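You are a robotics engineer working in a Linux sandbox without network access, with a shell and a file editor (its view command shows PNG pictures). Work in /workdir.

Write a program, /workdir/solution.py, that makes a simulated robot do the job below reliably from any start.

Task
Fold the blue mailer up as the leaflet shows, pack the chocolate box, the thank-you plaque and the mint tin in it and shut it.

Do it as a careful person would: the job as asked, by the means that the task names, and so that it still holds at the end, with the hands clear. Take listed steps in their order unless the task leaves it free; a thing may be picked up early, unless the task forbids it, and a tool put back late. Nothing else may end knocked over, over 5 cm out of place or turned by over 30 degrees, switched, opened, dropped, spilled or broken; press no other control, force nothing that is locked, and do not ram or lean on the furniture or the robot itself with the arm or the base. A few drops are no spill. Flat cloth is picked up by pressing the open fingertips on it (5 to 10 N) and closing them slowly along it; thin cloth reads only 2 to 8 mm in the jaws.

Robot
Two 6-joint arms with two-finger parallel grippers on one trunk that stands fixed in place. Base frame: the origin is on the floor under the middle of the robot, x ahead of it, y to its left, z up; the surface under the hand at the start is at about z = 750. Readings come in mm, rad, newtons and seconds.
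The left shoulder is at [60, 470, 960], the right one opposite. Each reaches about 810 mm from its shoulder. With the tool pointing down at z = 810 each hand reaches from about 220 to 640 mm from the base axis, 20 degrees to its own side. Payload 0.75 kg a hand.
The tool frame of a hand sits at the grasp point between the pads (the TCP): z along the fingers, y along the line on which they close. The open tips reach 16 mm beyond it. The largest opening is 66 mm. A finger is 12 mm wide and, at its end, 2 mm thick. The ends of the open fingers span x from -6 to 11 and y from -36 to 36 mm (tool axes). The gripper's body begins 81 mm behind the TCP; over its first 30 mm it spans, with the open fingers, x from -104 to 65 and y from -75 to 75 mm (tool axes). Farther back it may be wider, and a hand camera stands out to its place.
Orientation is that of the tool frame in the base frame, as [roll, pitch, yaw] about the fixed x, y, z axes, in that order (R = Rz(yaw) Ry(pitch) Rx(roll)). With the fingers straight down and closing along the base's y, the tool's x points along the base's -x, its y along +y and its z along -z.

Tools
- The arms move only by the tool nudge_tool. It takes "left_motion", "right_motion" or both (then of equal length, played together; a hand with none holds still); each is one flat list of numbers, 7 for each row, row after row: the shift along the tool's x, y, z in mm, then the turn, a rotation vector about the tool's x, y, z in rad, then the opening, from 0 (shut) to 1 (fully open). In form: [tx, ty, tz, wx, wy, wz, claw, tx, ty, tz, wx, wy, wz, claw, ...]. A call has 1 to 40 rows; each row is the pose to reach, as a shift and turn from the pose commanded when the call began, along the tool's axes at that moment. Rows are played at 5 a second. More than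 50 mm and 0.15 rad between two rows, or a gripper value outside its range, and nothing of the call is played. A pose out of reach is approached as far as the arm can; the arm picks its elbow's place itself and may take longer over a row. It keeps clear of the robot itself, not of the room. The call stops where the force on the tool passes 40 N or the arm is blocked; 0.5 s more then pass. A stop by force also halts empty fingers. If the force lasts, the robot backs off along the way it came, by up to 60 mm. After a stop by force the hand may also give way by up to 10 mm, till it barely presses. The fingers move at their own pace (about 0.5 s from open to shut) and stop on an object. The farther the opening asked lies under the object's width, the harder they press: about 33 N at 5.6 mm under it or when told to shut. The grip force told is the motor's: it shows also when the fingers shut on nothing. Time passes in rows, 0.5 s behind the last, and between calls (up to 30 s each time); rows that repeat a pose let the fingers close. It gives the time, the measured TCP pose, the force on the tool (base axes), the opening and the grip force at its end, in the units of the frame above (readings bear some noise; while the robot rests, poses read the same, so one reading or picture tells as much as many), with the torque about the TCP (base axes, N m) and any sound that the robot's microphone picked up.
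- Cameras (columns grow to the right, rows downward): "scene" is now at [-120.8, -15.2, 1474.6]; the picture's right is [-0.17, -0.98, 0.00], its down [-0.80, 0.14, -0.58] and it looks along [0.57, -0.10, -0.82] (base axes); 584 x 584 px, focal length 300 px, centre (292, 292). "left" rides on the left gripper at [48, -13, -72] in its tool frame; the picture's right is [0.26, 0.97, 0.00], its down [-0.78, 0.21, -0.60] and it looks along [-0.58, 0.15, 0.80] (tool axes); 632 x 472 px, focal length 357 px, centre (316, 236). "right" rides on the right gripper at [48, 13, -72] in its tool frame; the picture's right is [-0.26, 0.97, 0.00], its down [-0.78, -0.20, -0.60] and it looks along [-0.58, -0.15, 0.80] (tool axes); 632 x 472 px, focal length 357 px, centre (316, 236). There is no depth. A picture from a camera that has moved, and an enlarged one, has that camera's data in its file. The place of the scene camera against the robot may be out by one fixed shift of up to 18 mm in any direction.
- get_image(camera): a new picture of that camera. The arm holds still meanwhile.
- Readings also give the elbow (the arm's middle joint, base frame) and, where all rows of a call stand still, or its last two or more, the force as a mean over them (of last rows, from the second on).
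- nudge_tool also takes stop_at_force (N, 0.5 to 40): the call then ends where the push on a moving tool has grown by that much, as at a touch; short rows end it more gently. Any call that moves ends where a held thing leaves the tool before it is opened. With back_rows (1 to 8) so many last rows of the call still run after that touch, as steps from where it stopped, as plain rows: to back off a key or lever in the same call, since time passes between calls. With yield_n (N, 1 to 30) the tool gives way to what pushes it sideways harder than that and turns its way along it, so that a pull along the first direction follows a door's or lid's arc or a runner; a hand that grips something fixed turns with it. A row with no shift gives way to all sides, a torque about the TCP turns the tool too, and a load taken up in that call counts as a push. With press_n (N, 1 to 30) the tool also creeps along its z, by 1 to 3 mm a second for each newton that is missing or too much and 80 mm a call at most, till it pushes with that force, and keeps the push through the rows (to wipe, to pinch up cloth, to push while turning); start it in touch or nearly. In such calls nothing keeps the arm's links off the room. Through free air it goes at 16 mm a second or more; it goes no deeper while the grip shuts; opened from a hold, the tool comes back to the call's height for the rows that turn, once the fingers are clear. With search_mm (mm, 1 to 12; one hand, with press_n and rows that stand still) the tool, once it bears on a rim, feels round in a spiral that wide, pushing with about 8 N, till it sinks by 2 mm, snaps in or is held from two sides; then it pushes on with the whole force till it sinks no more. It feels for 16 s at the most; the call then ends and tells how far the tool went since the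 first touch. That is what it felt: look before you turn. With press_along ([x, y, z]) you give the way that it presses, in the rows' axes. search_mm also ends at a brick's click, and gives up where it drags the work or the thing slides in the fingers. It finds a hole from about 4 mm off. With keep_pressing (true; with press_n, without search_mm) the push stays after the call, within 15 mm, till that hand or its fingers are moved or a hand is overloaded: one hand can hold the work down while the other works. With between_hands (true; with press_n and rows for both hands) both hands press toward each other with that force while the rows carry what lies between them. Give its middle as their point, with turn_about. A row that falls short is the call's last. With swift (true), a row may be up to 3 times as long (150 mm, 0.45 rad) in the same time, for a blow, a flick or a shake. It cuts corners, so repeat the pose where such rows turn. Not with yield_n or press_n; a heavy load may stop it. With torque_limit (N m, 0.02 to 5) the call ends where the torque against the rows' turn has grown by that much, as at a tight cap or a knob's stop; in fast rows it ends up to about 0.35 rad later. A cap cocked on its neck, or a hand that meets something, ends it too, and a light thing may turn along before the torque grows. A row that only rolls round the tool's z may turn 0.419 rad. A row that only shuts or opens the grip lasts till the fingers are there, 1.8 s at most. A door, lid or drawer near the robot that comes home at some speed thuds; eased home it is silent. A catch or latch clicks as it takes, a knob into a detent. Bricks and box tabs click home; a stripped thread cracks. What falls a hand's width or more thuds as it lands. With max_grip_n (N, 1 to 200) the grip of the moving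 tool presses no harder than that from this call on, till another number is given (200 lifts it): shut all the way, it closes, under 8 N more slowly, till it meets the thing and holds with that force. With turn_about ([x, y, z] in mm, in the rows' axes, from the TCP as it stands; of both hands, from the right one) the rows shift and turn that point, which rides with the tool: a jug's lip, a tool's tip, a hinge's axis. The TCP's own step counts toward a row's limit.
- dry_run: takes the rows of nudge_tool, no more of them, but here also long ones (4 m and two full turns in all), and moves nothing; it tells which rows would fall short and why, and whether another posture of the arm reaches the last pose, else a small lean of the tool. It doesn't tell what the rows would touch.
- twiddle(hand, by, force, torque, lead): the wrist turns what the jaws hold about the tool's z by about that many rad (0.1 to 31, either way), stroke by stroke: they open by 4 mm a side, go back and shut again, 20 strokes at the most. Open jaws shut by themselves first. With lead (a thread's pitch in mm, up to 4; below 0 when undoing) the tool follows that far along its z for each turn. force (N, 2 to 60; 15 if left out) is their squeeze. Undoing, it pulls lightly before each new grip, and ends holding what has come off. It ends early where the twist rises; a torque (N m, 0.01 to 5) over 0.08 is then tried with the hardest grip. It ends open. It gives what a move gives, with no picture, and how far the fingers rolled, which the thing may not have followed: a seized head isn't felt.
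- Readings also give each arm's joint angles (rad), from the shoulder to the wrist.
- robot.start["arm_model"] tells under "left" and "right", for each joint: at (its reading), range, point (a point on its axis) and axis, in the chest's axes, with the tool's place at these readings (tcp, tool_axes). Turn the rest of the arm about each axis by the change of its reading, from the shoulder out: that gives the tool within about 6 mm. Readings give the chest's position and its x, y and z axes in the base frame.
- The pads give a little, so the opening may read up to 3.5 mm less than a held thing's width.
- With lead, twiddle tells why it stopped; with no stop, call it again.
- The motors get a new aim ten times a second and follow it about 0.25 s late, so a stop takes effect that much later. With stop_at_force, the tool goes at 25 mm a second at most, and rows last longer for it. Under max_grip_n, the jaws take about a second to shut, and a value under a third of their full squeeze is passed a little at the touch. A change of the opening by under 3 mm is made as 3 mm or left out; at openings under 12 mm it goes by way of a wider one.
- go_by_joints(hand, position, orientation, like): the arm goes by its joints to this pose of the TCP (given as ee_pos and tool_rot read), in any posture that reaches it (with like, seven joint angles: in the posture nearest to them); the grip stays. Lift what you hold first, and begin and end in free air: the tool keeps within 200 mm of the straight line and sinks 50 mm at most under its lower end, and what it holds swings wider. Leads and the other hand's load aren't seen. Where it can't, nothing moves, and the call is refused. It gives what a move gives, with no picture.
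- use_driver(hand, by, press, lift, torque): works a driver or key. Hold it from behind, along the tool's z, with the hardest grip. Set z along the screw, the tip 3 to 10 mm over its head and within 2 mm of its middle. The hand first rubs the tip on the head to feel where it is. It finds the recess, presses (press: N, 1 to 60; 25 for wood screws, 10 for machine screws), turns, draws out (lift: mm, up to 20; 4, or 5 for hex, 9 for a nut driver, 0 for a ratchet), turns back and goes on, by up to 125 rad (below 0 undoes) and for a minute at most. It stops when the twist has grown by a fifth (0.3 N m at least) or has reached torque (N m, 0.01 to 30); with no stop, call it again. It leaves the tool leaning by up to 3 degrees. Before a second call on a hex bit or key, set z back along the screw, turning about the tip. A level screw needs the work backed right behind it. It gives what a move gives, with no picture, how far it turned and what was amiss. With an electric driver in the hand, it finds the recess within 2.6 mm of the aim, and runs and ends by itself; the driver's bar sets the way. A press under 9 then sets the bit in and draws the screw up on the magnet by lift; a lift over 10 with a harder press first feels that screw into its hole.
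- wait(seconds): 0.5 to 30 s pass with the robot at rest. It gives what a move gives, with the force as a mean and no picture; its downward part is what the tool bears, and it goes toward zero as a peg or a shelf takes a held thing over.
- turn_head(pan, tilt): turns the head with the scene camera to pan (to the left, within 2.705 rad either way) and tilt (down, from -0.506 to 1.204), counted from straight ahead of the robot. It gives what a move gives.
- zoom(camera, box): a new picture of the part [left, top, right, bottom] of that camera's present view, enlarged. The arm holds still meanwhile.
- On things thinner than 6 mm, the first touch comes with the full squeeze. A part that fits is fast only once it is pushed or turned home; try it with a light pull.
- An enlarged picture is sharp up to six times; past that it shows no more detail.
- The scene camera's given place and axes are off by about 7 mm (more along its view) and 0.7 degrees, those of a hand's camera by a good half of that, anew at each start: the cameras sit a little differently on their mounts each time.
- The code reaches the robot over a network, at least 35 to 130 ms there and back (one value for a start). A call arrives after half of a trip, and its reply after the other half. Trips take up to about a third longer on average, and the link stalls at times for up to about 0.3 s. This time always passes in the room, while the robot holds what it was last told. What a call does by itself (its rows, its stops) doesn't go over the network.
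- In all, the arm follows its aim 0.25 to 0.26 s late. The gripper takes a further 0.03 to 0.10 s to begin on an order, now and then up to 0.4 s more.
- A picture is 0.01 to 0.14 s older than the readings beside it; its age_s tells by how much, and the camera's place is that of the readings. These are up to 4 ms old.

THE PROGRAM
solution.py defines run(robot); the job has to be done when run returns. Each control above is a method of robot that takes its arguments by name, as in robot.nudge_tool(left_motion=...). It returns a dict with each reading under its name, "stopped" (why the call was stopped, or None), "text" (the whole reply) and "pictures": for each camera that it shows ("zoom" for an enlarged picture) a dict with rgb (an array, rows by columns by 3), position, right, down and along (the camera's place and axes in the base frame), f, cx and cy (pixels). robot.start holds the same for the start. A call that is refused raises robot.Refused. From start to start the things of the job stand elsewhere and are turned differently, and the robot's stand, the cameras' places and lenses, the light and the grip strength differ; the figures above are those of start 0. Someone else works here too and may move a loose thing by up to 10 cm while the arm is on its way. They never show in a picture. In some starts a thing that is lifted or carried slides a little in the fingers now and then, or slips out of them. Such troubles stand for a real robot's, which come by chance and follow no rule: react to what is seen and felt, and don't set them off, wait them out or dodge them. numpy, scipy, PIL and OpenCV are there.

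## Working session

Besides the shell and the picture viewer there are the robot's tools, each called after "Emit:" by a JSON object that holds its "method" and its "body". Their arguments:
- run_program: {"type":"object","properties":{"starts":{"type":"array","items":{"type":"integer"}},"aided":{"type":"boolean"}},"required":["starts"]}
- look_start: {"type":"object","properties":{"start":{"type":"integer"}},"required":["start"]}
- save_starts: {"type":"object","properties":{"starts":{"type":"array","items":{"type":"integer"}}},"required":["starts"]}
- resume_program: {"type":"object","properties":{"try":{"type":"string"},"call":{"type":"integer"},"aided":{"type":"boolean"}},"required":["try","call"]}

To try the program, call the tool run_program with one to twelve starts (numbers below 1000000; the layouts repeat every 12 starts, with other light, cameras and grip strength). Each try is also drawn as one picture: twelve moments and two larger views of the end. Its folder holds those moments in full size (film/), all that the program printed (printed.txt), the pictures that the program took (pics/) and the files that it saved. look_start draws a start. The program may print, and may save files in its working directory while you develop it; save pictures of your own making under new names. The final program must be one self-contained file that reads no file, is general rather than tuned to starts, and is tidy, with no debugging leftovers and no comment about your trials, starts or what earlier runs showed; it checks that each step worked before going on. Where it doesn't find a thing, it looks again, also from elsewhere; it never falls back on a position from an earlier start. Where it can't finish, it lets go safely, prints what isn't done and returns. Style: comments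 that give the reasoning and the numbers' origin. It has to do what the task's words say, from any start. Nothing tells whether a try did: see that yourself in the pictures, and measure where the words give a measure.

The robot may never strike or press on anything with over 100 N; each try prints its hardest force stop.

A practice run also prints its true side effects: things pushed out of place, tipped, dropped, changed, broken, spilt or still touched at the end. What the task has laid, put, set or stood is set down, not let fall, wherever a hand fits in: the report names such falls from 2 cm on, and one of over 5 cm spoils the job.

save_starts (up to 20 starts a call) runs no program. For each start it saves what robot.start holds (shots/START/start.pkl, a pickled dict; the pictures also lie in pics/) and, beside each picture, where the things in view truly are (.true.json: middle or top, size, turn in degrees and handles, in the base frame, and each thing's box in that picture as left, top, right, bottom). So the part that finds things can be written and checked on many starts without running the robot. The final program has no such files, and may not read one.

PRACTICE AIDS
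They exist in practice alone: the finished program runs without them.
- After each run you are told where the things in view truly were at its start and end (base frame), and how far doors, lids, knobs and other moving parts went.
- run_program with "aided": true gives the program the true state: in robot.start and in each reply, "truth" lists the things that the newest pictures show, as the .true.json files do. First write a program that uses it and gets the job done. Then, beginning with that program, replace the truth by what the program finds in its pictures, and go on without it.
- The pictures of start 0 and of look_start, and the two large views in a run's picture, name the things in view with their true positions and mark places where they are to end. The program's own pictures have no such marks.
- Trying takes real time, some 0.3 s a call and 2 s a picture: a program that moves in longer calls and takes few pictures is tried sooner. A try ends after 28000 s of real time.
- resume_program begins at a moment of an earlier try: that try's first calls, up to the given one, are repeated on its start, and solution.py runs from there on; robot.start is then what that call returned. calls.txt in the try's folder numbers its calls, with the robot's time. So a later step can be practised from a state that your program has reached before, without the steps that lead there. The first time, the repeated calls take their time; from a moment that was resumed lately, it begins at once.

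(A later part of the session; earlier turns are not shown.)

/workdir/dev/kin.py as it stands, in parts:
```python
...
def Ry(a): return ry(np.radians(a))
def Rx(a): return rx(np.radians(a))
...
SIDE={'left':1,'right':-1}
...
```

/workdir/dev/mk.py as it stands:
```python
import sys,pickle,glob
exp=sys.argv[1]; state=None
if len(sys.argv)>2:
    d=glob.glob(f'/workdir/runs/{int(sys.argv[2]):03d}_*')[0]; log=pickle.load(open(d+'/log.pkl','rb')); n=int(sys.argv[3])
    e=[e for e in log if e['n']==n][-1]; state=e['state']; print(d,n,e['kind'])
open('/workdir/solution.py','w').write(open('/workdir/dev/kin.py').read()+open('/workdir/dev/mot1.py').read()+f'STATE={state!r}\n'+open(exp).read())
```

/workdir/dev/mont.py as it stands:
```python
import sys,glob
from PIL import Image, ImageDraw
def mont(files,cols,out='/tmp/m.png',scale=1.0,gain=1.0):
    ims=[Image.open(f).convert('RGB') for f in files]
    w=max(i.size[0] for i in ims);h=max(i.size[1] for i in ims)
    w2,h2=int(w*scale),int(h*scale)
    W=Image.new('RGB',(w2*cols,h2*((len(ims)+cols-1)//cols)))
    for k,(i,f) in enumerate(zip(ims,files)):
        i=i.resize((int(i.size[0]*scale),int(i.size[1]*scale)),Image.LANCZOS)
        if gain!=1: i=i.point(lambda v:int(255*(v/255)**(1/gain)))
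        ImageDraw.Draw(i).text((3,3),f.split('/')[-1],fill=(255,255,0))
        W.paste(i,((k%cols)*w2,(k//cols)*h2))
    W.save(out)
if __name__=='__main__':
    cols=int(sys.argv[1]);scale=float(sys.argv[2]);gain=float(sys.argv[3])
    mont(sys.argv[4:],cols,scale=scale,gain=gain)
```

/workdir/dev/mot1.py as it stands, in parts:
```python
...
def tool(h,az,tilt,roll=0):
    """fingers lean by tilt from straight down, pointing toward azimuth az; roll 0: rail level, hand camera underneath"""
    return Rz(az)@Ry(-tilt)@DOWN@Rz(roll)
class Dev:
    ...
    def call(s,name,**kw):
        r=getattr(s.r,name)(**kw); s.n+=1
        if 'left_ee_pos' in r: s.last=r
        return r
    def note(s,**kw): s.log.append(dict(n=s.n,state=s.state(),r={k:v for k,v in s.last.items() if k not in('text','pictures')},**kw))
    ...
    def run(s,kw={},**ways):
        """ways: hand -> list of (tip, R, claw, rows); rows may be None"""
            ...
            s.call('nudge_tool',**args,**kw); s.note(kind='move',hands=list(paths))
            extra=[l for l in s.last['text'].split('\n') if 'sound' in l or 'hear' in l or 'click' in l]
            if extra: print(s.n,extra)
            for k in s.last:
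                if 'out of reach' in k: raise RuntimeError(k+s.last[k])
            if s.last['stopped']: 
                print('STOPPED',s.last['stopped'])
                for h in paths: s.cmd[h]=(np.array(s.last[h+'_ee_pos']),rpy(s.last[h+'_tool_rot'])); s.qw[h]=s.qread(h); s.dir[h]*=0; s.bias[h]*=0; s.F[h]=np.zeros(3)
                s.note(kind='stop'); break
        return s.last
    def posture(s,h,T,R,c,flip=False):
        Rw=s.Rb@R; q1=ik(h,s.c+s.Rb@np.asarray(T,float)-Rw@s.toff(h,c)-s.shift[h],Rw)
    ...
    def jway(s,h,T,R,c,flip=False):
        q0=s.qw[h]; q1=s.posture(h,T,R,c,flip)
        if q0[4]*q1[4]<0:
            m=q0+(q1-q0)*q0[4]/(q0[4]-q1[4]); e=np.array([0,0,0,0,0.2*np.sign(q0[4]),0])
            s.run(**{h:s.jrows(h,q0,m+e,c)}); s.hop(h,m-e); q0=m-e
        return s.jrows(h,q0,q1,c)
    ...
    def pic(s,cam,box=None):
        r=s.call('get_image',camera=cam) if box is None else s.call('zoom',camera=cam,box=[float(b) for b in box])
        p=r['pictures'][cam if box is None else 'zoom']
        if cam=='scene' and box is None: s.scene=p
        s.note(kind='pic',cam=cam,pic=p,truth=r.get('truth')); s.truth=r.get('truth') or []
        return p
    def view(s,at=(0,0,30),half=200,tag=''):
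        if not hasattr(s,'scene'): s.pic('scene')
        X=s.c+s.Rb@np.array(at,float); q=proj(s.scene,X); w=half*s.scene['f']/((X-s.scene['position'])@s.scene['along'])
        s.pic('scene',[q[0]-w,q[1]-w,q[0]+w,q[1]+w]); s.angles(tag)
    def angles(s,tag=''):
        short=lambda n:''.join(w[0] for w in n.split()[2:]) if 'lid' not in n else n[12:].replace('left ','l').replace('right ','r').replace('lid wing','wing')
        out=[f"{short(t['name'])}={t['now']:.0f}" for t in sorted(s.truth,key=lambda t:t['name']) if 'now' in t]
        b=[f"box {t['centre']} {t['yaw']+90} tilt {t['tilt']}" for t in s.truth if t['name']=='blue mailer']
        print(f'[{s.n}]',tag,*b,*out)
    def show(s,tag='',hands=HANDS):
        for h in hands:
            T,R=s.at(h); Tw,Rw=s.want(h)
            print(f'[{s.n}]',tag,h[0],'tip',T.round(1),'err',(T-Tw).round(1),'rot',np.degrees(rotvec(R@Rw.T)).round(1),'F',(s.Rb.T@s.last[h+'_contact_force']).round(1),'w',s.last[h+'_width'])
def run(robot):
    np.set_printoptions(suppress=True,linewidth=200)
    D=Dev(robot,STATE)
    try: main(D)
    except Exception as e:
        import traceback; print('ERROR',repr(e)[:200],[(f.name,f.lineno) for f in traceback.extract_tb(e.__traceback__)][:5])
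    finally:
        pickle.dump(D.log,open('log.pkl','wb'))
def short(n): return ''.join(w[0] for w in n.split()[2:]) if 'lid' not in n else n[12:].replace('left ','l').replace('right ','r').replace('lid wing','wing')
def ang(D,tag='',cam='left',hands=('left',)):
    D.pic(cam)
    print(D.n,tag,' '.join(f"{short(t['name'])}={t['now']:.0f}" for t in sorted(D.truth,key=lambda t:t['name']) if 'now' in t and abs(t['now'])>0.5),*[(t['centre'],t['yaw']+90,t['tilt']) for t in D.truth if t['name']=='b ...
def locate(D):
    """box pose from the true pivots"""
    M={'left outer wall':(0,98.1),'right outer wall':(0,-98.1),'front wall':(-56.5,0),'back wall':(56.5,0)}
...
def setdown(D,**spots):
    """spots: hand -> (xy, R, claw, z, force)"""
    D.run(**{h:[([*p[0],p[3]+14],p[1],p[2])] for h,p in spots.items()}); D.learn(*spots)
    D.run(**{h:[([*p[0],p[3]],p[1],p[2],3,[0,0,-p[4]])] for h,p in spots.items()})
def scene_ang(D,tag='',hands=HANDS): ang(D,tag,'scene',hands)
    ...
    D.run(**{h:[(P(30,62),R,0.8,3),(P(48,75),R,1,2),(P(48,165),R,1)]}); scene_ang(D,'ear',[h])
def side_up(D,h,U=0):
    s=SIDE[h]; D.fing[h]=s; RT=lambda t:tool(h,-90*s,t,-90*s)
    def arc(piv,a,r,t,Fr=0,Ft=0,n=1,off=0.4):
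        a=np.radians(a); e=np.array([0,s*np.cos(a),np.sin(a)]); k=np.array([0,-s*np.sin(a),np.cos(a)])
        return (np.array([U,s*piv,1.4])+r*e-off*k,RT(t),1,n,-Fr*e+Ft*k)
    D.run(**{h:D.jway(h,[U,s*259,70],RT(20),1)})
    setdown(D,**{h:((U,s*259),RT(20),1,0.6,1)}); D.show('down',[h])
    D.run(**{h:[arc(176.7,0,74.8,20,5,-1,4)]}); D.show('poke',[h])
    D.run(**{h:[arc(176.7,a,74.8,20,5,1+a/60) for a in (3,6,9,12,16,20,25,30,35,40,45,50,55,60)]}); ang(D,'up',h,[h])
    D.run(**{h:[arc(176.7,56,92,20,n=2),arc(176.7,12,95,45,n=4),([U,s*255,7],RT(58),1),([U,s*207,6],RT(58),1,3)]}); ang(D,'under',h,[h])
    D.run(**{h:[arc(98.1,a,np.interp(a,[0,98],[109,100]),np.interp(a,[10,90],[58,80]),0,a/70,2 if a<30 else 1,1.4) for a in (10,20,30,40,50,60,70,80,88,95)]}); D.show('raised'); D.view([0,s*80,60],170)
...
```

View /tmp/m.png

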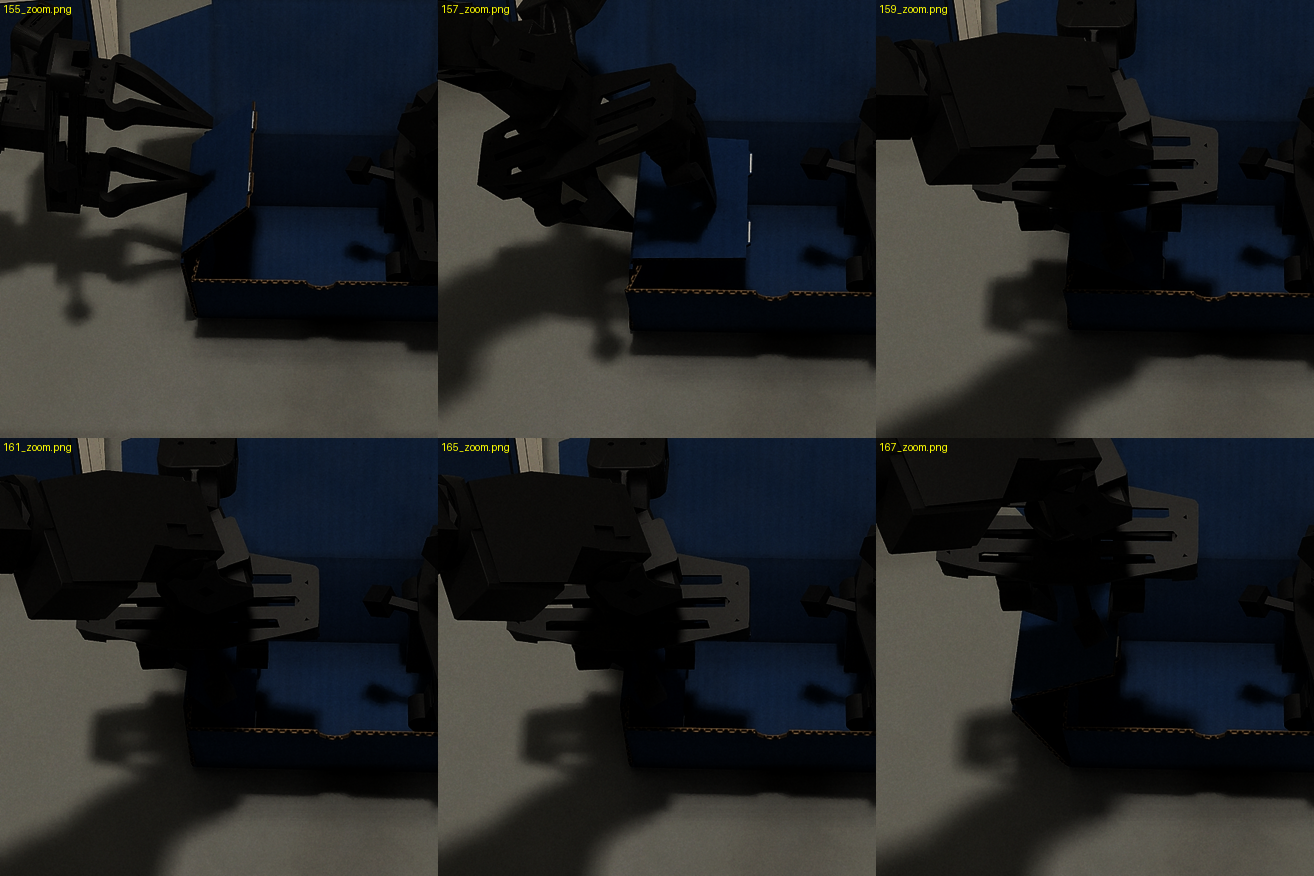

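```bash
cd /workdir; python3 - <<'E'
s=open('dev/mot1.py').read()
s=s[:s.index("def side_up")]+'''def side_up(D,h,U=0,skip=False):
    s=SIDE[h]; D.fing[h]=s; RT=lambda t:tool(h,-90*s,t,-90*s)
    def arc(piv,a,r,t,Fr=0,Ft=0,n=1,off=0.4,c=1):
        a=np.radians(a); e=np.array([0,s*np.cos(a),np.sin(a)]); k=np.array([0,-s*np.sin(a),np.cos(a)])
        return (np.array([U,s*piv,1.4])+r*e-off*k,RT(t),c,n,-Fr*e+Ft*k)
    if not skip:
        D.run(**{h:D.jway(h,[U,s*259,70],RT(20),1)})
        setdown(D,**{h:((U,s*259),RT(20),1,0.6,1)}); D.show('down',[h])
        D.run(**{h:[arc(176.7,0,74.8,20,5,-1,4)]}); D.show('poke',[h])
    D.run(**{h:[arc(176.7,a,74.8,20,5,1.2) for a in (3,6,9,12,16,20,24,28,32)]}); ang(D,'up',h,[h])
    D.run(**{h:[arc(176.7,28,92,20,n=2),arc(176.7,6,92,45,n=4),([U,s*258,4],RT(58),1),([U,s*212,3],RT(58),1,3)]}); ang(D,'under',h,[h])
    D.run(**{h:[arc(98.1,a,np.interp(a,[0,60,98],[113,104,96]),np.interp(a,[10,90],[58,80]),0,1,2 if a<30 else 1,1.4) for a in (10,20,30,40,50,60,70,80,88)]}); scene_ang(D,'raised',[h])
def side_roll(D,h,U=0,look=True):
    s=SIDE[h]; D.fing[h]=s; RT=lambda t:Ry(-np.interp(t,[0,55],[18,0]))@tool(h,-90*s,t,-90*s)
    at=lambda z,t,w,n=2,F=(0,0),v=100.5:([U,s*v,z],RT(t),w/66,n,[0,-s*F[0],-F[1]])
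    D.run(**{h:[at(75,80,66,F=(1,0)),at(57,80,66,F=(2,0)),at(56,76,42,F=(2,0))]}); scene_ang(D,'',[h])
    for t,F in ((62,(4,1.5)),(48,(3.5,3)),(34,(2,4)),(20,(0.5,4))):
        D.run(**{h:[at(56,t,42,3,F)]}); scene_ang(D,f't{t}',[h])
    D.view([0,s*80,60],150)
    D.run(**{h:[at(52,8,38,3,(0,3)),at(44,0,34,3,(0,2))]}); scene_ang(D,'t0',[h])
    D.run(**{h:[at(34,0,22,4,(0,1))]}); scene_ang(D,'w22',[h])
    D.run(**{h:[at(33,0,6,3)]}); D.call('wait',seconds=1); D.show('shut',[h]); D.view([0,s*80,60],150)
'''
s=s.replace("""def ang(D,tag='',cam='left',hands=('left',)):
    D.pic(cam)
    print(D.n,tag,' '.join(f"{short(t['name'])}={t['now']:.0f}" for t in sorted(D.truth,key=lambda t:t['name']) if 'now' in t and abs(t['now'])>0.5),""","""SEEN={}
def ang(D,tag='',cam='left',hands=('left',)):
    D.pic(cam); new={short(t['name']):round(t['now']) for t in sorted(D.truth,key=lambda t:t['name']) if 'now' in t}
    txt=' '.join(f'{k}={v}' for k,v in new.items() if SEEN.get(k,0)!=v); SEEN.update(new)
    print(D.n,tag,txt,""")
s=s.replace("s.pic('scene',[q[0]-w,q[1]-w,q[0]+w,q[1]+w]); s.angles(tag)","s.pic('scene',[q[0]-w,q[1]-w,q[0]+w,q[1]+w]); ang(s,'view',None,[])").replace("    D.pic(cam); new=","    if cam: D.pic(cam)\n    new=")
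open('dev/mot1.py','w').write(s)
E
cat > /tmp/e.py <<'E'
def main(D):
    side_up(D,'left',skip=True)
    side_roll(D,'left')
    D.run(left=[([0,104,33],None,0.5,2),([0,104,110],None,0.5)]); D.view([0,80,60],150)
E
python3 dev/mk.py /tmp/e.py 28 115
```

```text
/workdir/runs/028_start2 115 move
```

Emit:
{"method": "resume_program", "body": {"try": "028_start2", "call": 115, "aided": true}}

```text
start 2: the program ran to its end; ended at 197 s after 26 calls; force stops 1, the hardest at 40 N; side effects: gift box is still touched; picture: runs/029_start2/film.png
truly, at the start (base frame, mm): blue mailer middle [346.0, -65.0, 751.0], turned -74.0 degrees; chocolate box middle [434.0, 375.0, 758.0], turned -63.0 degrees; blue mailer inside top [350.0, -64.0, 753.0], turned -74.0 degrees; thank-you plaque middle [287.0, -351.0, 758.0], turned -83.0 degrees; mint tin middle [449.0, -361.0, 758.0], turned -79.0 degrees; blue mailer left outer wall middle [309.0, 66.0, 751.0], turned to -0.0 degrees (shut 90.0, open 0.0); blue mailer left back ear middle [402.0, 76.0, 751.0], turned to 0.0 degrees (shut 90.0, open 0.0); blue mailer right inner wall middle [405.0, -274.0, 751.0], turned to 0.0 degrees (shut 90.0, open 0.0); blue mailer left wall top middle [297.0, 105.0, 751.0], turned to 0.0 degrees (shut 90.0, open 0.0); blue mailer back wall middle [436.0, -39.0, 751.0], turned to -0.0 degrees (shut 90.0, open 0.0); blue mailer right wall top middle [394.0, -235.0, 751.0], turned to 0.0 degrees (shut 90.0, open 0.0); blue mailer left inner wall middle [286.0, 144.0, 751.0], turned to 0.0 degrees (shut 90.0, open 0.0); blue mailer left front ear middle [224.0, 25.0, 751.0], turned to -0.0 degrees (shut 90.0, open 0.0); blue mailer left lid wing middle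 [493.0, 96.0, 751.0], turned to 0.0 degrees (shut 90.0, open 0.0); blue mailer front wall middle [256.0, -91.0, 751.0], turned to -0.0 degrees (shut 90.0, open 0.0); blue mailer right outer wall middle [383.0, -196.0, 751.0], turned to -0.0 degrees (shut 90.0, open 0.0)
truly, at the end (base frame, mm): blue mailer middle [390.0, -26.0, 751.0], turned -92.0 degrees; chocolate box middle [434.0, 375.0, 758.0], turned -63.0 degrees; blue mailer inside top [394.0, -26.0, 753.0], turned -92.0 degrees; thank-you plaque middle [287.0, -351.0, 758.0], turned -83.0 degrees; mint tin middle [449.0, -361.0, 758.0], turned -79.0 degrees; blue mailer right outer wall middle [384.0, -162.0, 752.0], turned to 0.0 degrees (shut 90.0, open 0.0); blue mailer front wall middle [326.0, -23.0, 788.0], turned to 78.4 degrees (shut 90.0, open 0.0); blue mailer right front ear middle [311.0, -141.0, 785.0], turned to -23.0 degrees (shut 90.0, open 0.0); blue mailer left front ear middle [355.0, 75.0, 792.0], turned to 81.0 degrees (shut 90.0, open 0.0); blue mailer right back ear middle [451.0, -149.0, 786.0], turned to -1.1 degrees (shut 90.0, open 0.0); blue mailer back wall middle [456.0, -29.0, 788.0], turned to 75.3 degrees (shut 90.0, open 0.0); blue mailer left back ear middle [435.0, 63.0, 793.0], turned to 99.4 degrees (shut 90.0, open 0.0); blue mailer left lid wing middle [500.0, 85.0, 869.0], turned to 1.2 degrees (shut 90.0, open 0.0); blue mailer right wall top middle [382.0, -202.0, 752.0], turned to 0.1 degrees (shut 90.0, open 0.0); blue mailer left outer wall middle [396.0, 110.0, 751.0], turned to -0.0 degrees (shut 90.0, open 0.0); blue mailer lid middle [496.0, -30.0, 869.0], turned to -20.0 degrees (shut 90.0, open 0.0)
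truly, parts that move: blue mailer left outer wall turns from 90 (shut) to 0 (open) degrees: -0 at the start, -0 to 0.2 on the way, -0 at the end; blue mailer left back ear turns from 90 (shut) to 0 (open) degrees: 0 at the start, 0 to 99.5 on the way, 99.4 at the end; blue mailer right inner wall turns from 90 (shut) to 0 (open) degrees: 0 at the start, -0.1 to 0 on the way, -0.1 at the end; blue mailer left wall top turns from 90 (shut) to 0 (open) degrees: 0 at the start, -0.8 to 14 on the way, 1 at the end; blue mailer back wall turns from 90 (shut) to 0 (open) degrees: -0 at the start, -0 to 76.5 on the way, 75.3 at the end; blue mailer right wall top turns from 90 (shut) to 0 (open) degrees: 0 at the start, 0 to 0.1 on the way, 0.1 at the end; blue mailer left inner wall turns from 90 (shut) to 0 (open) degrees: 0 at the start, -0.1 to 16.1 on the way, 2.7 at the end; blue mailer left front ear turns from 90 (shut) to 0 (open) degrees: -0 at the start, -0 to 99.4 on the way, 81 at the end
117 up bw=76 fw=78 lbe=100 lfe=99 liw=16 lwt=14 rbe=-1 rfe=-23 ([386.0, -21.0, 751.0], -1.0, 0) [  0.1 242.1  38.6]
STOPPED stopped in row 12 (left hand): the force on the tool passed its limit at 40 N (the readings are from after the stop); the commanded pose is now the measured one
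119 under liw=1 lwt=-1 rwing=19 ([387.0, -21.0, 751.0], -1.0, 0) [  5.  254.3   1.5]
121 raised bw=75 lbe=99 lwing=1 lwt=1 ([390.0, -26.0, 751.0], -2.0, 0) [ -0.2 103.3 102.6]
123   ([390.0, -26.0, 751.0], -2.0, 0) [-0.5 96.7 63. ]
125 t62  ([390.0, -26.0, 751.0], -2.0, 0) [-7.6 92.8 58.3]
127 t48  ([390.0, -26.0, 751.0], -2.0, 0) [-9.  95.3 55.1]
129 t34  ([390.0, -26.0, 751.0], -2.0, 0) [ -5.3 100.2  53.3]
131 t20  ([390.0, -26.0, 751.0], -2.0, 0) [ -3.3 103.8  53.8]
132 view  ([390.0, -26.0, 751.0], -2.0, 0)
134 t0  ([390.0, -26.0, 751.0], -2.0, 0) [  1.1 104.7  43.7]
136 w22 lfe=98 liw=3 ([390.0, -26.0, 751.0], -2.0, 0) [  0.  103.1  35.4]
[138] shut l tip [  0.9 102.6  33.4] err [0.9 2.1 0.4] rot [ 0.4 -0.2  0.1] F [ 5.4 -9.1 -3.9] w 6.5
139 view lfe=81 ([390.0, -26.0, 751.0], -2.0, 0)
141 view lid=-20 ([390.0, -26.0, 751.0], -2.0, 0)
```

```bash
cd /workdir; python3 - <<'E'
s=open('dev/mot1.py').read()
s=s.replace("s.note(kind='stop'); break","s.note(kind='stop')\n                if not kw: raise RuntimeError('stopped')\n                break")
s=s.replace("for a in (3,6,9,12,16,20,24,28,32)]","for a in (3,6,9,12,16,20,25,30,35,40,45,50)]").replace("arc(176.7,28,92,20,n=2),arc(176.7,6,92,45,n=4),([U,s*258,4],RT(58),1),([U,s*212,3],RT(58),1,3)","arc(176.7,46,92,20,n=2),arc(176.7,9,92,45,n=4),([U,s*258,8],RT(58),1),([U,s*216,6],RT(58),1,3)").replace("[113,104,96]","[117,104,96]")
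open('dev/mot1.py','w').write(s)
E
python3 dev/mk.py /tmp/e.py 28 115
```

```text
/workdir/runs/028_start2 115 move
```

Emit:
{"method": "resume_program", "body": {"try": "028_start2", "call": 115, "aided": true}}

```text
start 2: the program ran to its end; ended at 193 s after 20 calls; force stops 1, the hardest at 45 N; side effects: gift box is still touched; gift box left side is still touched; gift box left inner is still touched; picture: runs/030_start2/film.png
truly, at the start (base frame, mm): blue mailer middle [346.0, -65.0, 751.0], turned -74.0 degrees; chocolate box middle [434.0, 375.0, 758.0], turned -63.0 degrees; blue mailer inside top [350.0, -64.0, 753.0], turned -74.0 degrees; thank-you plaque middle [287.0, -351.0, 758.0], turned -83.0 degrees; mint tin middle [449.0, -361.0, 758.0], turned -79.0 degrees; blue mailer left outer wall middle [309.0, 66.0, 751.0], turned to -0.0 degrees (shut 90.0, open 0.0); blue mailer left back ear middle [402.0, 76.0, 751.0], turned to 0.0 degrees (shut 90.0, open 0.0); blue mailer right inner wall middle [405.0, -274.0, 751.0], turned to 0.0 degrees (shut 90.0, open 0.0); blue mailer left wall top middle [297.0, 105.0, 751.0], turned to 0.0 degrees (shut 90.0, open 0.0); blue mailer back wall middle [436.0, -39.0, 751.0], turned to -0.0 degrees (shut 90.0, open 0.0); blue mailer right wall top middle [394.0, -235.0, 751.0], turned to 0.0 degrees (shut 90.0, open 0.0); blue mailer left inner wall middle [286.0, 144.0, 751.0], turned to 0.0 degrees (shut 90.0, open 0.0); blue mailer left front ear middle [224.0, 25.0, 751.0], turned to -0.0 degrees (shut 90.0, open 0.0); blue mailer left lid wing middle [493.0, 96.0, 751.0], turned to 0.0 degrees (shut 90.0, open 0.0); blue mailer front wall middle [256.0, -91.0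, 751.0], turned to -0.0 degrees (shut 90.0, open 0.0); blue mailer right outer wall middle [383.0, -196.0, 751.0], turned to -0.0 degrees (shut 90.0, open 0.0)
truly, at the end (base frame, mm): blue mailer middle [387.0, -21.0, 751.0], turned -91.0 degrees; chocolate box middle [434.0, 375.0, 758.0], turned -63.0 degrees; blue mailer inside top [391.0, -21.0, 753.0], turned -91.0 degrees; thank-you plaque middle [287.0, -351.0, 758.0], turned -83.0 degrees; mint tin middle [449.0, -361.0, 758.0], turned -79.0 degrees; blue mailer left wall top middle [388.0, 61.0, 827.0], turned to 55.8 degrees (shut 90.0, open 0.0); blue mailer left inner wall middle [388.0, 24.0, 814.0], turned to 47.0 degrees (shut 90.0, open 0.0); blue mailer left outer wall middle [388.0, 71.0, 789.0], turned to 100.0 degrees (shut 90.0, open 0.0); blue mailer left back ear middle [439.0, 57.0, 792.0], turned to 129.1 degrees (shut 90.0, open 0.0); blue mailer left front ear middle [336.0, 54.0, 790.0], turned to 145.9 degrees (shut 90.0, open 0.0); blue mailer right outer wall middle [385.0, -157.0, 752.0], turned to 0.0 degrees (shut 90.0, open 0.0); blue mailer right front ear middle [311.0, -138.0, 784.0], turned to -21.6 degrees (shut 90.0, open 0.0); blue mailer front wall middle [321.0, -20.0, 788.0], turned to 75.5 degrees (shut 90.0, open 0.0); blue mailer right back ear middle [455.0, -142.0, 785.0], turned to -1.1 degrees (shut 90.0, open 0.0); blue mailer back wall middle [457.0, -22.0, 787.0], turned to 69.7 degrees (shut 90.0, open 0.0); blue mailer right wall top middle [384.0, -198.0, 752.0], turned to 0.1 degrees (shut 90.0, open 0.0)
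truly, parts that move: blue mailer left outer wall turns from 90 (shut) to 0 (open) degrees: -0 at the start, -0.1 to 101.6 on the way, 100 at the end; blue mailer left back ear turns from 90 (shut) to 0 (open) degrees: 0 at the start, 0 to 140.8 on the way, 129.1 at the end; blue mailer right inner wall turns from 90 (shut) to 0 (open) degrees: 0 at the start, -0.1 to 0 on the way, -0.1 at the end; blue mailer left wall top turns from 90 (shut) to 0 (open) degrees: 0 at the start, -0.3 to 64.2 on the way, 55.8 at the end; blue mailer back wall turns from 90 (shut) to 0 (open) degrees: -0 at the start, -0 to 76.3 on the way, 69.7 at the end; blue mailer right wall top turns from 90 (shut) to 0 (open) degrees: 0 at the start, 0 to 0.1 on the way, 0.1 at the end; blue mailer left inner wall turns from 90 (shut) to 0 (open) degrees: 0 at the start, -0.1 to 47 on the way, 47 at the end; blue mailer left front ear turns from 90 (shut) to 0 (open) degrees: -0 at the start, -0 to 153.8 on the way, 145.9 at the end
117 up bw=76 fw=78 lbe=100 lfe=99 liw=42 lwing=1 lwt=11 rfe=-23 ([386.0, -21.0, 751.0], -1.0, 0) [  0.  224.3  59.5]
119 under liw=16 lwt=0 rbe=-1 ([386.0, -21.0, 751.0], -1.0, 0) [  1.  217.4   2.3]
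121 raised liw=23 low=83 lwt=5 ([387.0, -21.0, 751.0], -1.0, 0) [  1.6 104.   96.5]
123  lbe=102 lfe=104 low=93 lwt=6 ([387.0, -21.0, 751.0], -1.0, 0) [-0.9 97.9 54.5]
125 t62 bw=75 lbe=127 lfe=136 liw=29 low=97 lwt=12 ([387.0, -21.0, 751.0], -1.0, 0) [-1.3 98.3 53.6]
127 t48 bw=72 fw=76 lbe=141 lfe=150 liw=35 low=101 lwt=17 ([387.0, -21.0, 751.0], -1.0, 0) [-0.1 99.4 56. ]
129 t34 bw=70 fw=75 lbe=136 liw=36 lwt=50 ([387.0, -21.0, 751.0], -1.0, 0) [  1.2 100.9  55.4]
131 t20 fw=76 lbe=133 liw=35 lwt=64 ([387.0, -21.0, 751.0], -1.0, 0) [ 0.6 98.6 57.7]
132 view  ([387.0, -21.0, 751.0], -1.0, 0)
134 t0 fw=75 lbe=134 lfe=154 liw=40 low=102 lwt=61 ([387.0, -21.0, 751.0], -1.0, 0) [ 0.8 85.8 67.8]
STOPPED stopped in row 4 (left hand): the force on the tool passed its limit at 45 N (the readings are from after the stop); the commanded pose is now the measured one
ERROR RuntimeError('stopped') [('run', 191), ('main', 271), ('side_roll', 266), ('run', 139)]
```

```bash
cd /workdir; sed -n '/^def main/,$p' runs/019_start2/solution.py | tail -9 | cut -c1-250; cut -c1-170 runs/019_start2/printed.txt | tail -16; python3 dev/mont.py 4 0.55 0.6 $(ls runs/019_start2/pics/*_zoom.png | tail -4) $(ls runs/020_start2/pics/*_zoom.png | tail -4)
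```

```text
        return (np.array([56.5,0,1.4])+Q@np.array([r,s*v,up]),Rx(-elev)@Ry(-roll)@tool(h,90,tilt,90),1,n)
    D.run(left=[here(D,'left',35),([-25,35,35],RH,0)],right=[([150,s*170,30],None,1),fork(0,96,150,55,up=20)]); D.learn()
    D.run(left=[([-25,35,15],RH,0)],right=[fork(0,96,148,55,up=9)]); D.learn()
    D.run(left=[([-25,35,3],RH,0,3,[0,0,-10])],right=[fork(0,96,146,55,2,up=1.5),fork(0,96,95,55,6,up=1.5)]); D.show(); ang(D,'under',h,[h])
    D.run(right=[fork(8,96,93,58,2),fork(16,96,91,65,2),fork(25,96,88,72,2),fork(35,96,86,80,2)]+[fork(a,96,84,82,2) for a in range(45,96,10)]+[fork(105,94,84,82,2),fork(115,92,84,82,2)]); D.show('',[h]);  D.view([50,-20,100],250); D.qs()
    D.run(left=[([-45,60,30],None,0),([-60,130,40],None,0),([-60,220,60],None,0)]); scene_ang(D)
    D.run(right=[fork(a,88,84,82,2) for a in (125,135,145,152)]); D.call('wait',seconds=7); D.show('',[h]);  D.view([0,-20,60],250); D.qs()
    D.run(right=[fork(a,86,84,82,2) for a in range(140,69,-10)]+[fork(70,86,175,82)]); D.view([50,-20,100],250)
    locate(D)
31 box [389.1 -23.6] 2.3 rwing=19
[34]  l tip [-28.2  37.6   4.7] err [-3.2  2.6  1.7] rot [ 0.6  0.  -0.2] F [-1.1  0.6 20.8] w 0.0
[34]  r tip [154.2 -97.6   3.1] err [ 1.7 -2.6  0.2] rot [-0.2 -0.2 -0.7] F [-9.7 -4.2  3.4] w 66.0
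35 under rwing=28 ([388.0, -23.0, 751.0], 3.0, 0) [154.2 -97.6   3.1]
[36]  r tip [ 33.5 -96.3  88.6] err [ 15.8 -12.3   3.8] rot [-0.5 -1.4 -2.6] F [ 7.7 -1.3  3.8] w 66.0
[37]  box [389.0, -23.0, 751.0] 3.0 tilt 0 bw=104 fw=1 lbe=0 lfe=0 low=0 lid=-4 rbe=0 rfe=0 rwing=33 row=0 rwt=0
left [0.991, 0.703, 0.0, 1.569, -0.024, 0.48, 0.113] bias [ 0.11 -0.37  0.29 -0.01 -0.11  0.15]
right [0.403, 0.642, 0.0, 2.129, 2.175, 1.201, -2.806] bias [ 0.12 -0.62  0.54  0.33 -0.3  -0.6 ]
39  bw=51 lfe=1 rwing=20 ([319.0, 22.0, 752.0], -18.0, 0) [-59.6 218.6  62.2] [ 18.7 -85.4  85.1]
[41]  r tip [-21.  -86.3  43.4] err [ 0.2 -2.3  0.7] rot [-0.6 -0.4 -0.3] F [0.6 1.1 3.1] w 66.0
[42]  box [310.0, 32.0, 751.0] -23.0 tilt 0 bw=40 lfe=1 liw=-0 low=0 lwt=0 lid=0 rbe=0 riw=-0 rwing=20 row=0 rwt=0
left [0.777, 0.166, 0.0, 2.288, 0.229, 0.288, -0.307] bias [ 0.11 -0.37  0.29 -0.01 -0.11  0.15]
right [0.499, 0.7, 0.0, 2.238, 2.267, 1.192, -2.955] bias [ 0.12 -0.62  0.54  0.33 -0.3  -0.6 ]
[44]  box [330.0, 40.0, 751.0] -15.0 tilt 0 bw=43 fw=0 lbe=0 lfe=1 liw=-0 lwing=0 low=0 lwt=0 lid=0 rbe=0 rwing=20
45 box [329.7  40.3] -15.0 bw=43 lfe=1 rwing=20
```

View /tmp/m.png

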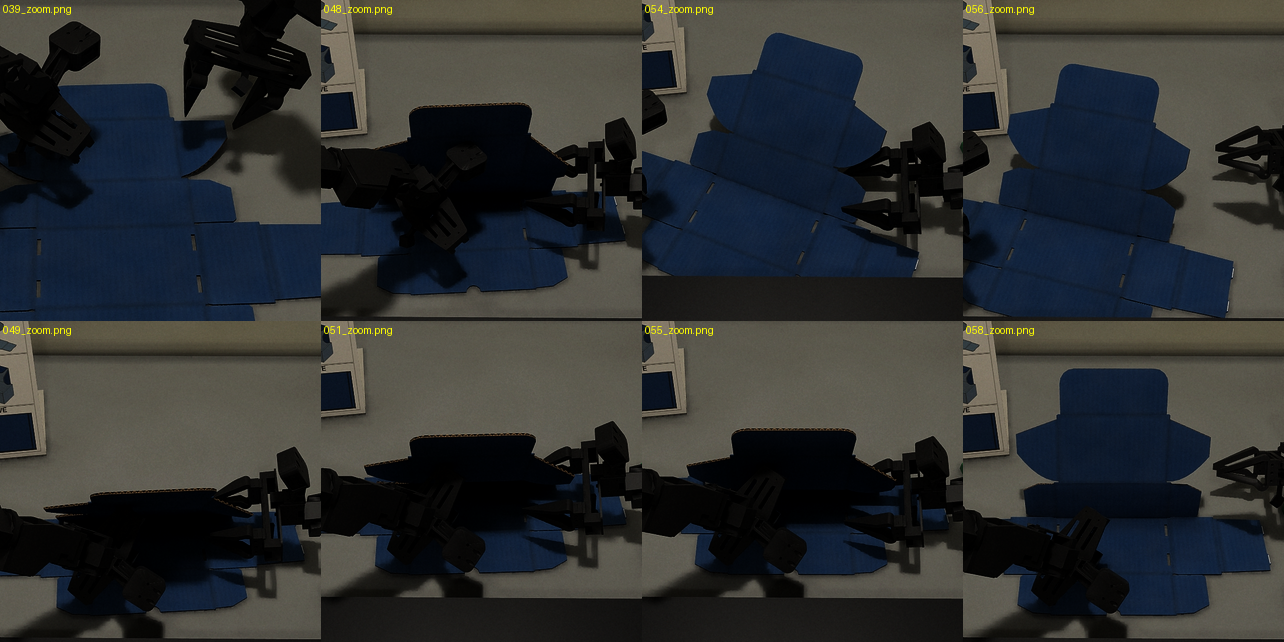

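```bash
cd /workdir; cat > /tmp/e.py <<'E'
def main(D):
    h='right'; V=40; RF=lambda lean,t=12:Rx(lean)@tool(h,0,t,-90)
    def arc(a,r,Fr=0,Ft=0,n=1,lean=8,c=1,off=0.4):
        a=np.radians(a); e=np.array([-np.cos(a),0,np.sin(a)]); t=np.array([np.sin(a),0,np.cos(a)])
        return (np.array([-56.5,V,1.4])+r*e-off*t,RF(lean),c,n,-Fr*e+Ft*t)
    scene_ang(D,'',[h])
    for a,F in ((155,5),(163,6),(170,7),(173,9)):
        D.run(right=[arc(a,52,0,F,2,25,0.2,1.4)]); scene_ang(D,f'{a}',[h]); D.show('',[h])
    D.call('wait',seconds=8); D.view([-20,30,50],200)
    D.run(right=[arc(a,56,0,max(0,(a-100)/25),1,25,0.2,1.4) for a in range(160,69,-10)]+[([-95,V,110],RF(25),0.2),([-95,-150,110],RF(25),0.2)]); D.view([-20,30,50],200)
E
python3 dev/mk.py /tmp/e.py 22 61
```

```text
/workdir/runs/022_start2 61 move
```

Emit:
{"method": "resume_program", "body": {"try": "022_start2", "call": 61, "aided": true}}

```text
start 2: the program ran to its end; ended at 108 s after 13 calls; force stops 0; side effects: gift box is still touched; gift box left dust is still touched; picture: runs/031_start2/film.png
truly, at the start (base frame, mm): blue mailer middle [346.0, -65.0, 751.0], turned -74.0 degrees; chocolate box middle [434.0, 375.0, 758.0], turned -63.0 degrees; blue mailer inside top [350.0, -64.0, 753.0], turned -74.0 degrees; thank-you plaque middle [287.0, -351.0, 758.0], turned -83.0 degrees; mint tin middle [449.0, -361.0, 758.0], turned -79.0 degrees; blue mailer left outer wall middle [309.0, 66.0, 751.0], turned to -0.0 degrees (shut 90.0, open 0.0); blue mailer left back ear middle [402.0, 76.0, 751.0], turned to 0.0 degrees (shut 90.0, open 0.0); blue mailer right inner wall middle [405.0, -274.0, 751.0], turned to 0.0 degrees (shut 90.0, open 0.0); blue mailer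 left wall top middle [297.0, 105.0, 751.0], turned to 0.0 degrees (shut 90.0, open 0.0); blue mailer back wall middle [436.0, -39.0, 751.0], turned to -0.0 degrees (shut 90.0, open 0.0); blue mailer right wall top middle [394.0, -235.0, 751.0], turned to 0.0 degrees (shut 90.0, open 0.0); blue mailer left inner wall middle [286.0, 144.0, 751.0], turned to 0.0 degrees (shut 90.0, open 0.0); blue mailer left front ear middle [224.0, 25.0, 751.0], turned to -0.0 degrees (shut 90.0, open 0.0); blue mailer left lid wing middle [493.0, 96.0, 751.0], turned to 0.0 degrees (shut 90.0, open 0.0); blue mailer front wall middle [256.0, -91.0, 751.0], turned to -0.0 degrees (shut 90.0, open 0.0); blue mailer right outer wall middle [383.0, -196.0, 751.0], turned to -0.0 degrees (shut 90.0, open 0.0)
truly, at the end (base frame, mm): blue mailer middle [388.0, -25.0, 751.0], turned -89.0 degrees; chocolate box middle [434.0, 375.0, 758.0], turned -63.0 degrees; blue mailer inside top [392.0, -25.0, 753.0], turned -89.0 degrees; thank-you plaque middle [287.0, -351.0, 758.0], turned -83.0 degrees; mint tin middle [449.0, -361.0, 758.0], turned -79.0 degrees; blue mailer left back ear middle [463.0, 96.0, 782.0], turned to -5.3 degrees (shut 90.0, open 0.0); blue mailer left outer wall middle [386.0, 111.0, 752.0], turned to 0.1 degrees (shut 90.0, open 0.0); blue mailer left wall top middle [386.0, 152.0, 752.0], turned to 0.3 degrees (shut 90.0, open 0.0); blue mailer back wall middle [464.0, -24.0, 784.0], turned to 60.2 degrees (shut 90.0, open 0.0); blue mailer right front ear middle [311.0, -139.0, 785.0], turned to -44.8 degrees (shut 90.0, open 0.0); blue mailer left front ear middle [307.0, 86.0, 785.0], turned to -44.9 degrees (shut 90.0, open 0.0); blue mailer front wall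 middle [327.0, -26.0, 788.0], turned to 81.8 degrees (shut 90.0, open 0.0); blue mailer left inner wall middle [385.0, 192.0, 752.0], turned to -0.0 degrees (shut 90.0, open 0.0); blue mailer left lid wing middle [522.0, 92.0, 851.0], turned to -1.7 degrees (shut 90.0, open 0.0); blue mailer lid middle [524.0, -23.0, 852.0], turned to -20.1 degrees (shut 90.0, open 0.0); blue mailer right outer wall middle [390.0, -161.0, 752.0], turned to 0.2 degrees (shut 90.0, open 0.0)
truly, parts that move: blue mailer left outer wall turns from 90 (shut) to 0 (open) degrees: -0 at the start, -0 to 0.2 on the way, 0.1 at the end; blue mailer left back ear turns from 90 (shut) to 0 (open) degrees: 0 at the start, -5.3 to 0 on the way, -5.3 at the end; blue mailer right inner wall turns from 90 (shut) to 0 (open) degrees: 0 at the start, -0.1 to 0 on the way, -0.1 at the end; blue mailer left wall top turns from 90 (shut) to 0 (open) degrees: 0 at the start, 0 to 0.3 on the way, 0.3 at the end; blue mailer back wall turns from 90 (shut) to 0 (open) degrees: -0 at the start, -0 to 78 on the way, 60.2 at the end; blue mailer right wall top turns from 90 (shut) to 0 (open) degrees: 0 at the start, 0 to 0.2 on the way, 0.2 at the end; blue mailer left inner wall turns from 90 (shut) to 0 (open) degrees: 0 at the start, 0 to 0 on the way, -0 at the end; blue mailer left front ear turns from 90 (shut) to 0 (open) degrees: -0 at the start, -78.9 to 0.1 on the way, -44.9 at the end
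62  bw=60 fw=148 lfe=-28 lwing=-2 lid=-20 rbe=-1 rfe=-28 ([388.0, -25.0, 751.0], 1.0, 0) [ 2.8 36.4 40.3]
64 155 fw=152 lfe=-48 rfe=-48 ([388.0, -25.0, 751.0], 1.0, 0) [ 6.6 38.6 36.4]
[64]  r tip [ 6.6 38.6 36.4] err [16.5 -1.4 11.7] rot [ 0.8 -1.8 -0.4] F [ 1.9  2.6 10. ] w 12.4
66 163 fw=158 lfe=-67 rfe=-67 ([388.0, -25.0, 751.0], 1.0, 0) [ 9.2 38.6 30.5]
[66]  r tip [ 9.2 38.6 30.5] err [16.4 -1.4 12.5] rot [ 1.  -1.9 -0.5] F [-3.7 -4.2 10.4] w 12.4
68 170 fw=161 lfe=-77 rfe=-77 ([388.0, -25.0, 751.0], 1.0, 0) [10.8 38.7 26.5]
[68]  r tip [10.8 38.7 26.5] err [16.3 -1.3 14.7] rot [ 1.  -1.7 -0.4] F [-6.4 -9.7 18.1] w 12.7
70 173 fw=162 lfe=-79 rfe=-79 ([388.0, -25.0, 751.0], 1.0, 0) [11.  38.8 26. ]
[70]  r tip [11.  38.8 26. ] err [16.1 -1.2 16.8] rot [ 1.  -1.7 -0.3] F [-6.1 -8.8 22.5] w 12.7
72 view lbe=-5 ([388.0, -25.0, 751.0], 1.0, 0)
74 view fw=82 lfe=-45 rfe=-45 ([388.0, -25.0, 751.0], 1.0, 0)
```

```bash
cd /workdir; ls; ls dev; wc -l dev/*.py; ls runs | tail -40
```

```text
dev
pics
runs
shots
solution.py
start0
base0.py
col.py
geom.py
jerr.py
kin.py
lib.py
mk.py
mont.py
mot0.py
mot1.py
rect.py
tips.py
vis0.py
   35 dev/base0.py
   66 dev/col.py
   20 dev/geom.py
   12 dev/jerr.py
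   51 dev/kin.py
    3 dev/lib.py
    6 dev/mk.py
   16 dev/mont.py
   45 dev/mot0.py
  216 dev/mot1.py
   28 dev/rect.py
    8 dev/tips.py
   54 dev/vis0.py
  560 total
002_start2
003_start2
004_start2
005_start2
006_start2
007_start2
008_start2
009_start2
010_start2
011_start2
012_start2
013_start2
014_start2
015_start2
016_start2
017_start2
018_start2
019_start2
020_start2
021_start2
022_start2
023_start2
024_start2
025_start2
026_start2
027_start2
028_start2
029_start2
030_start2
031_start2
```

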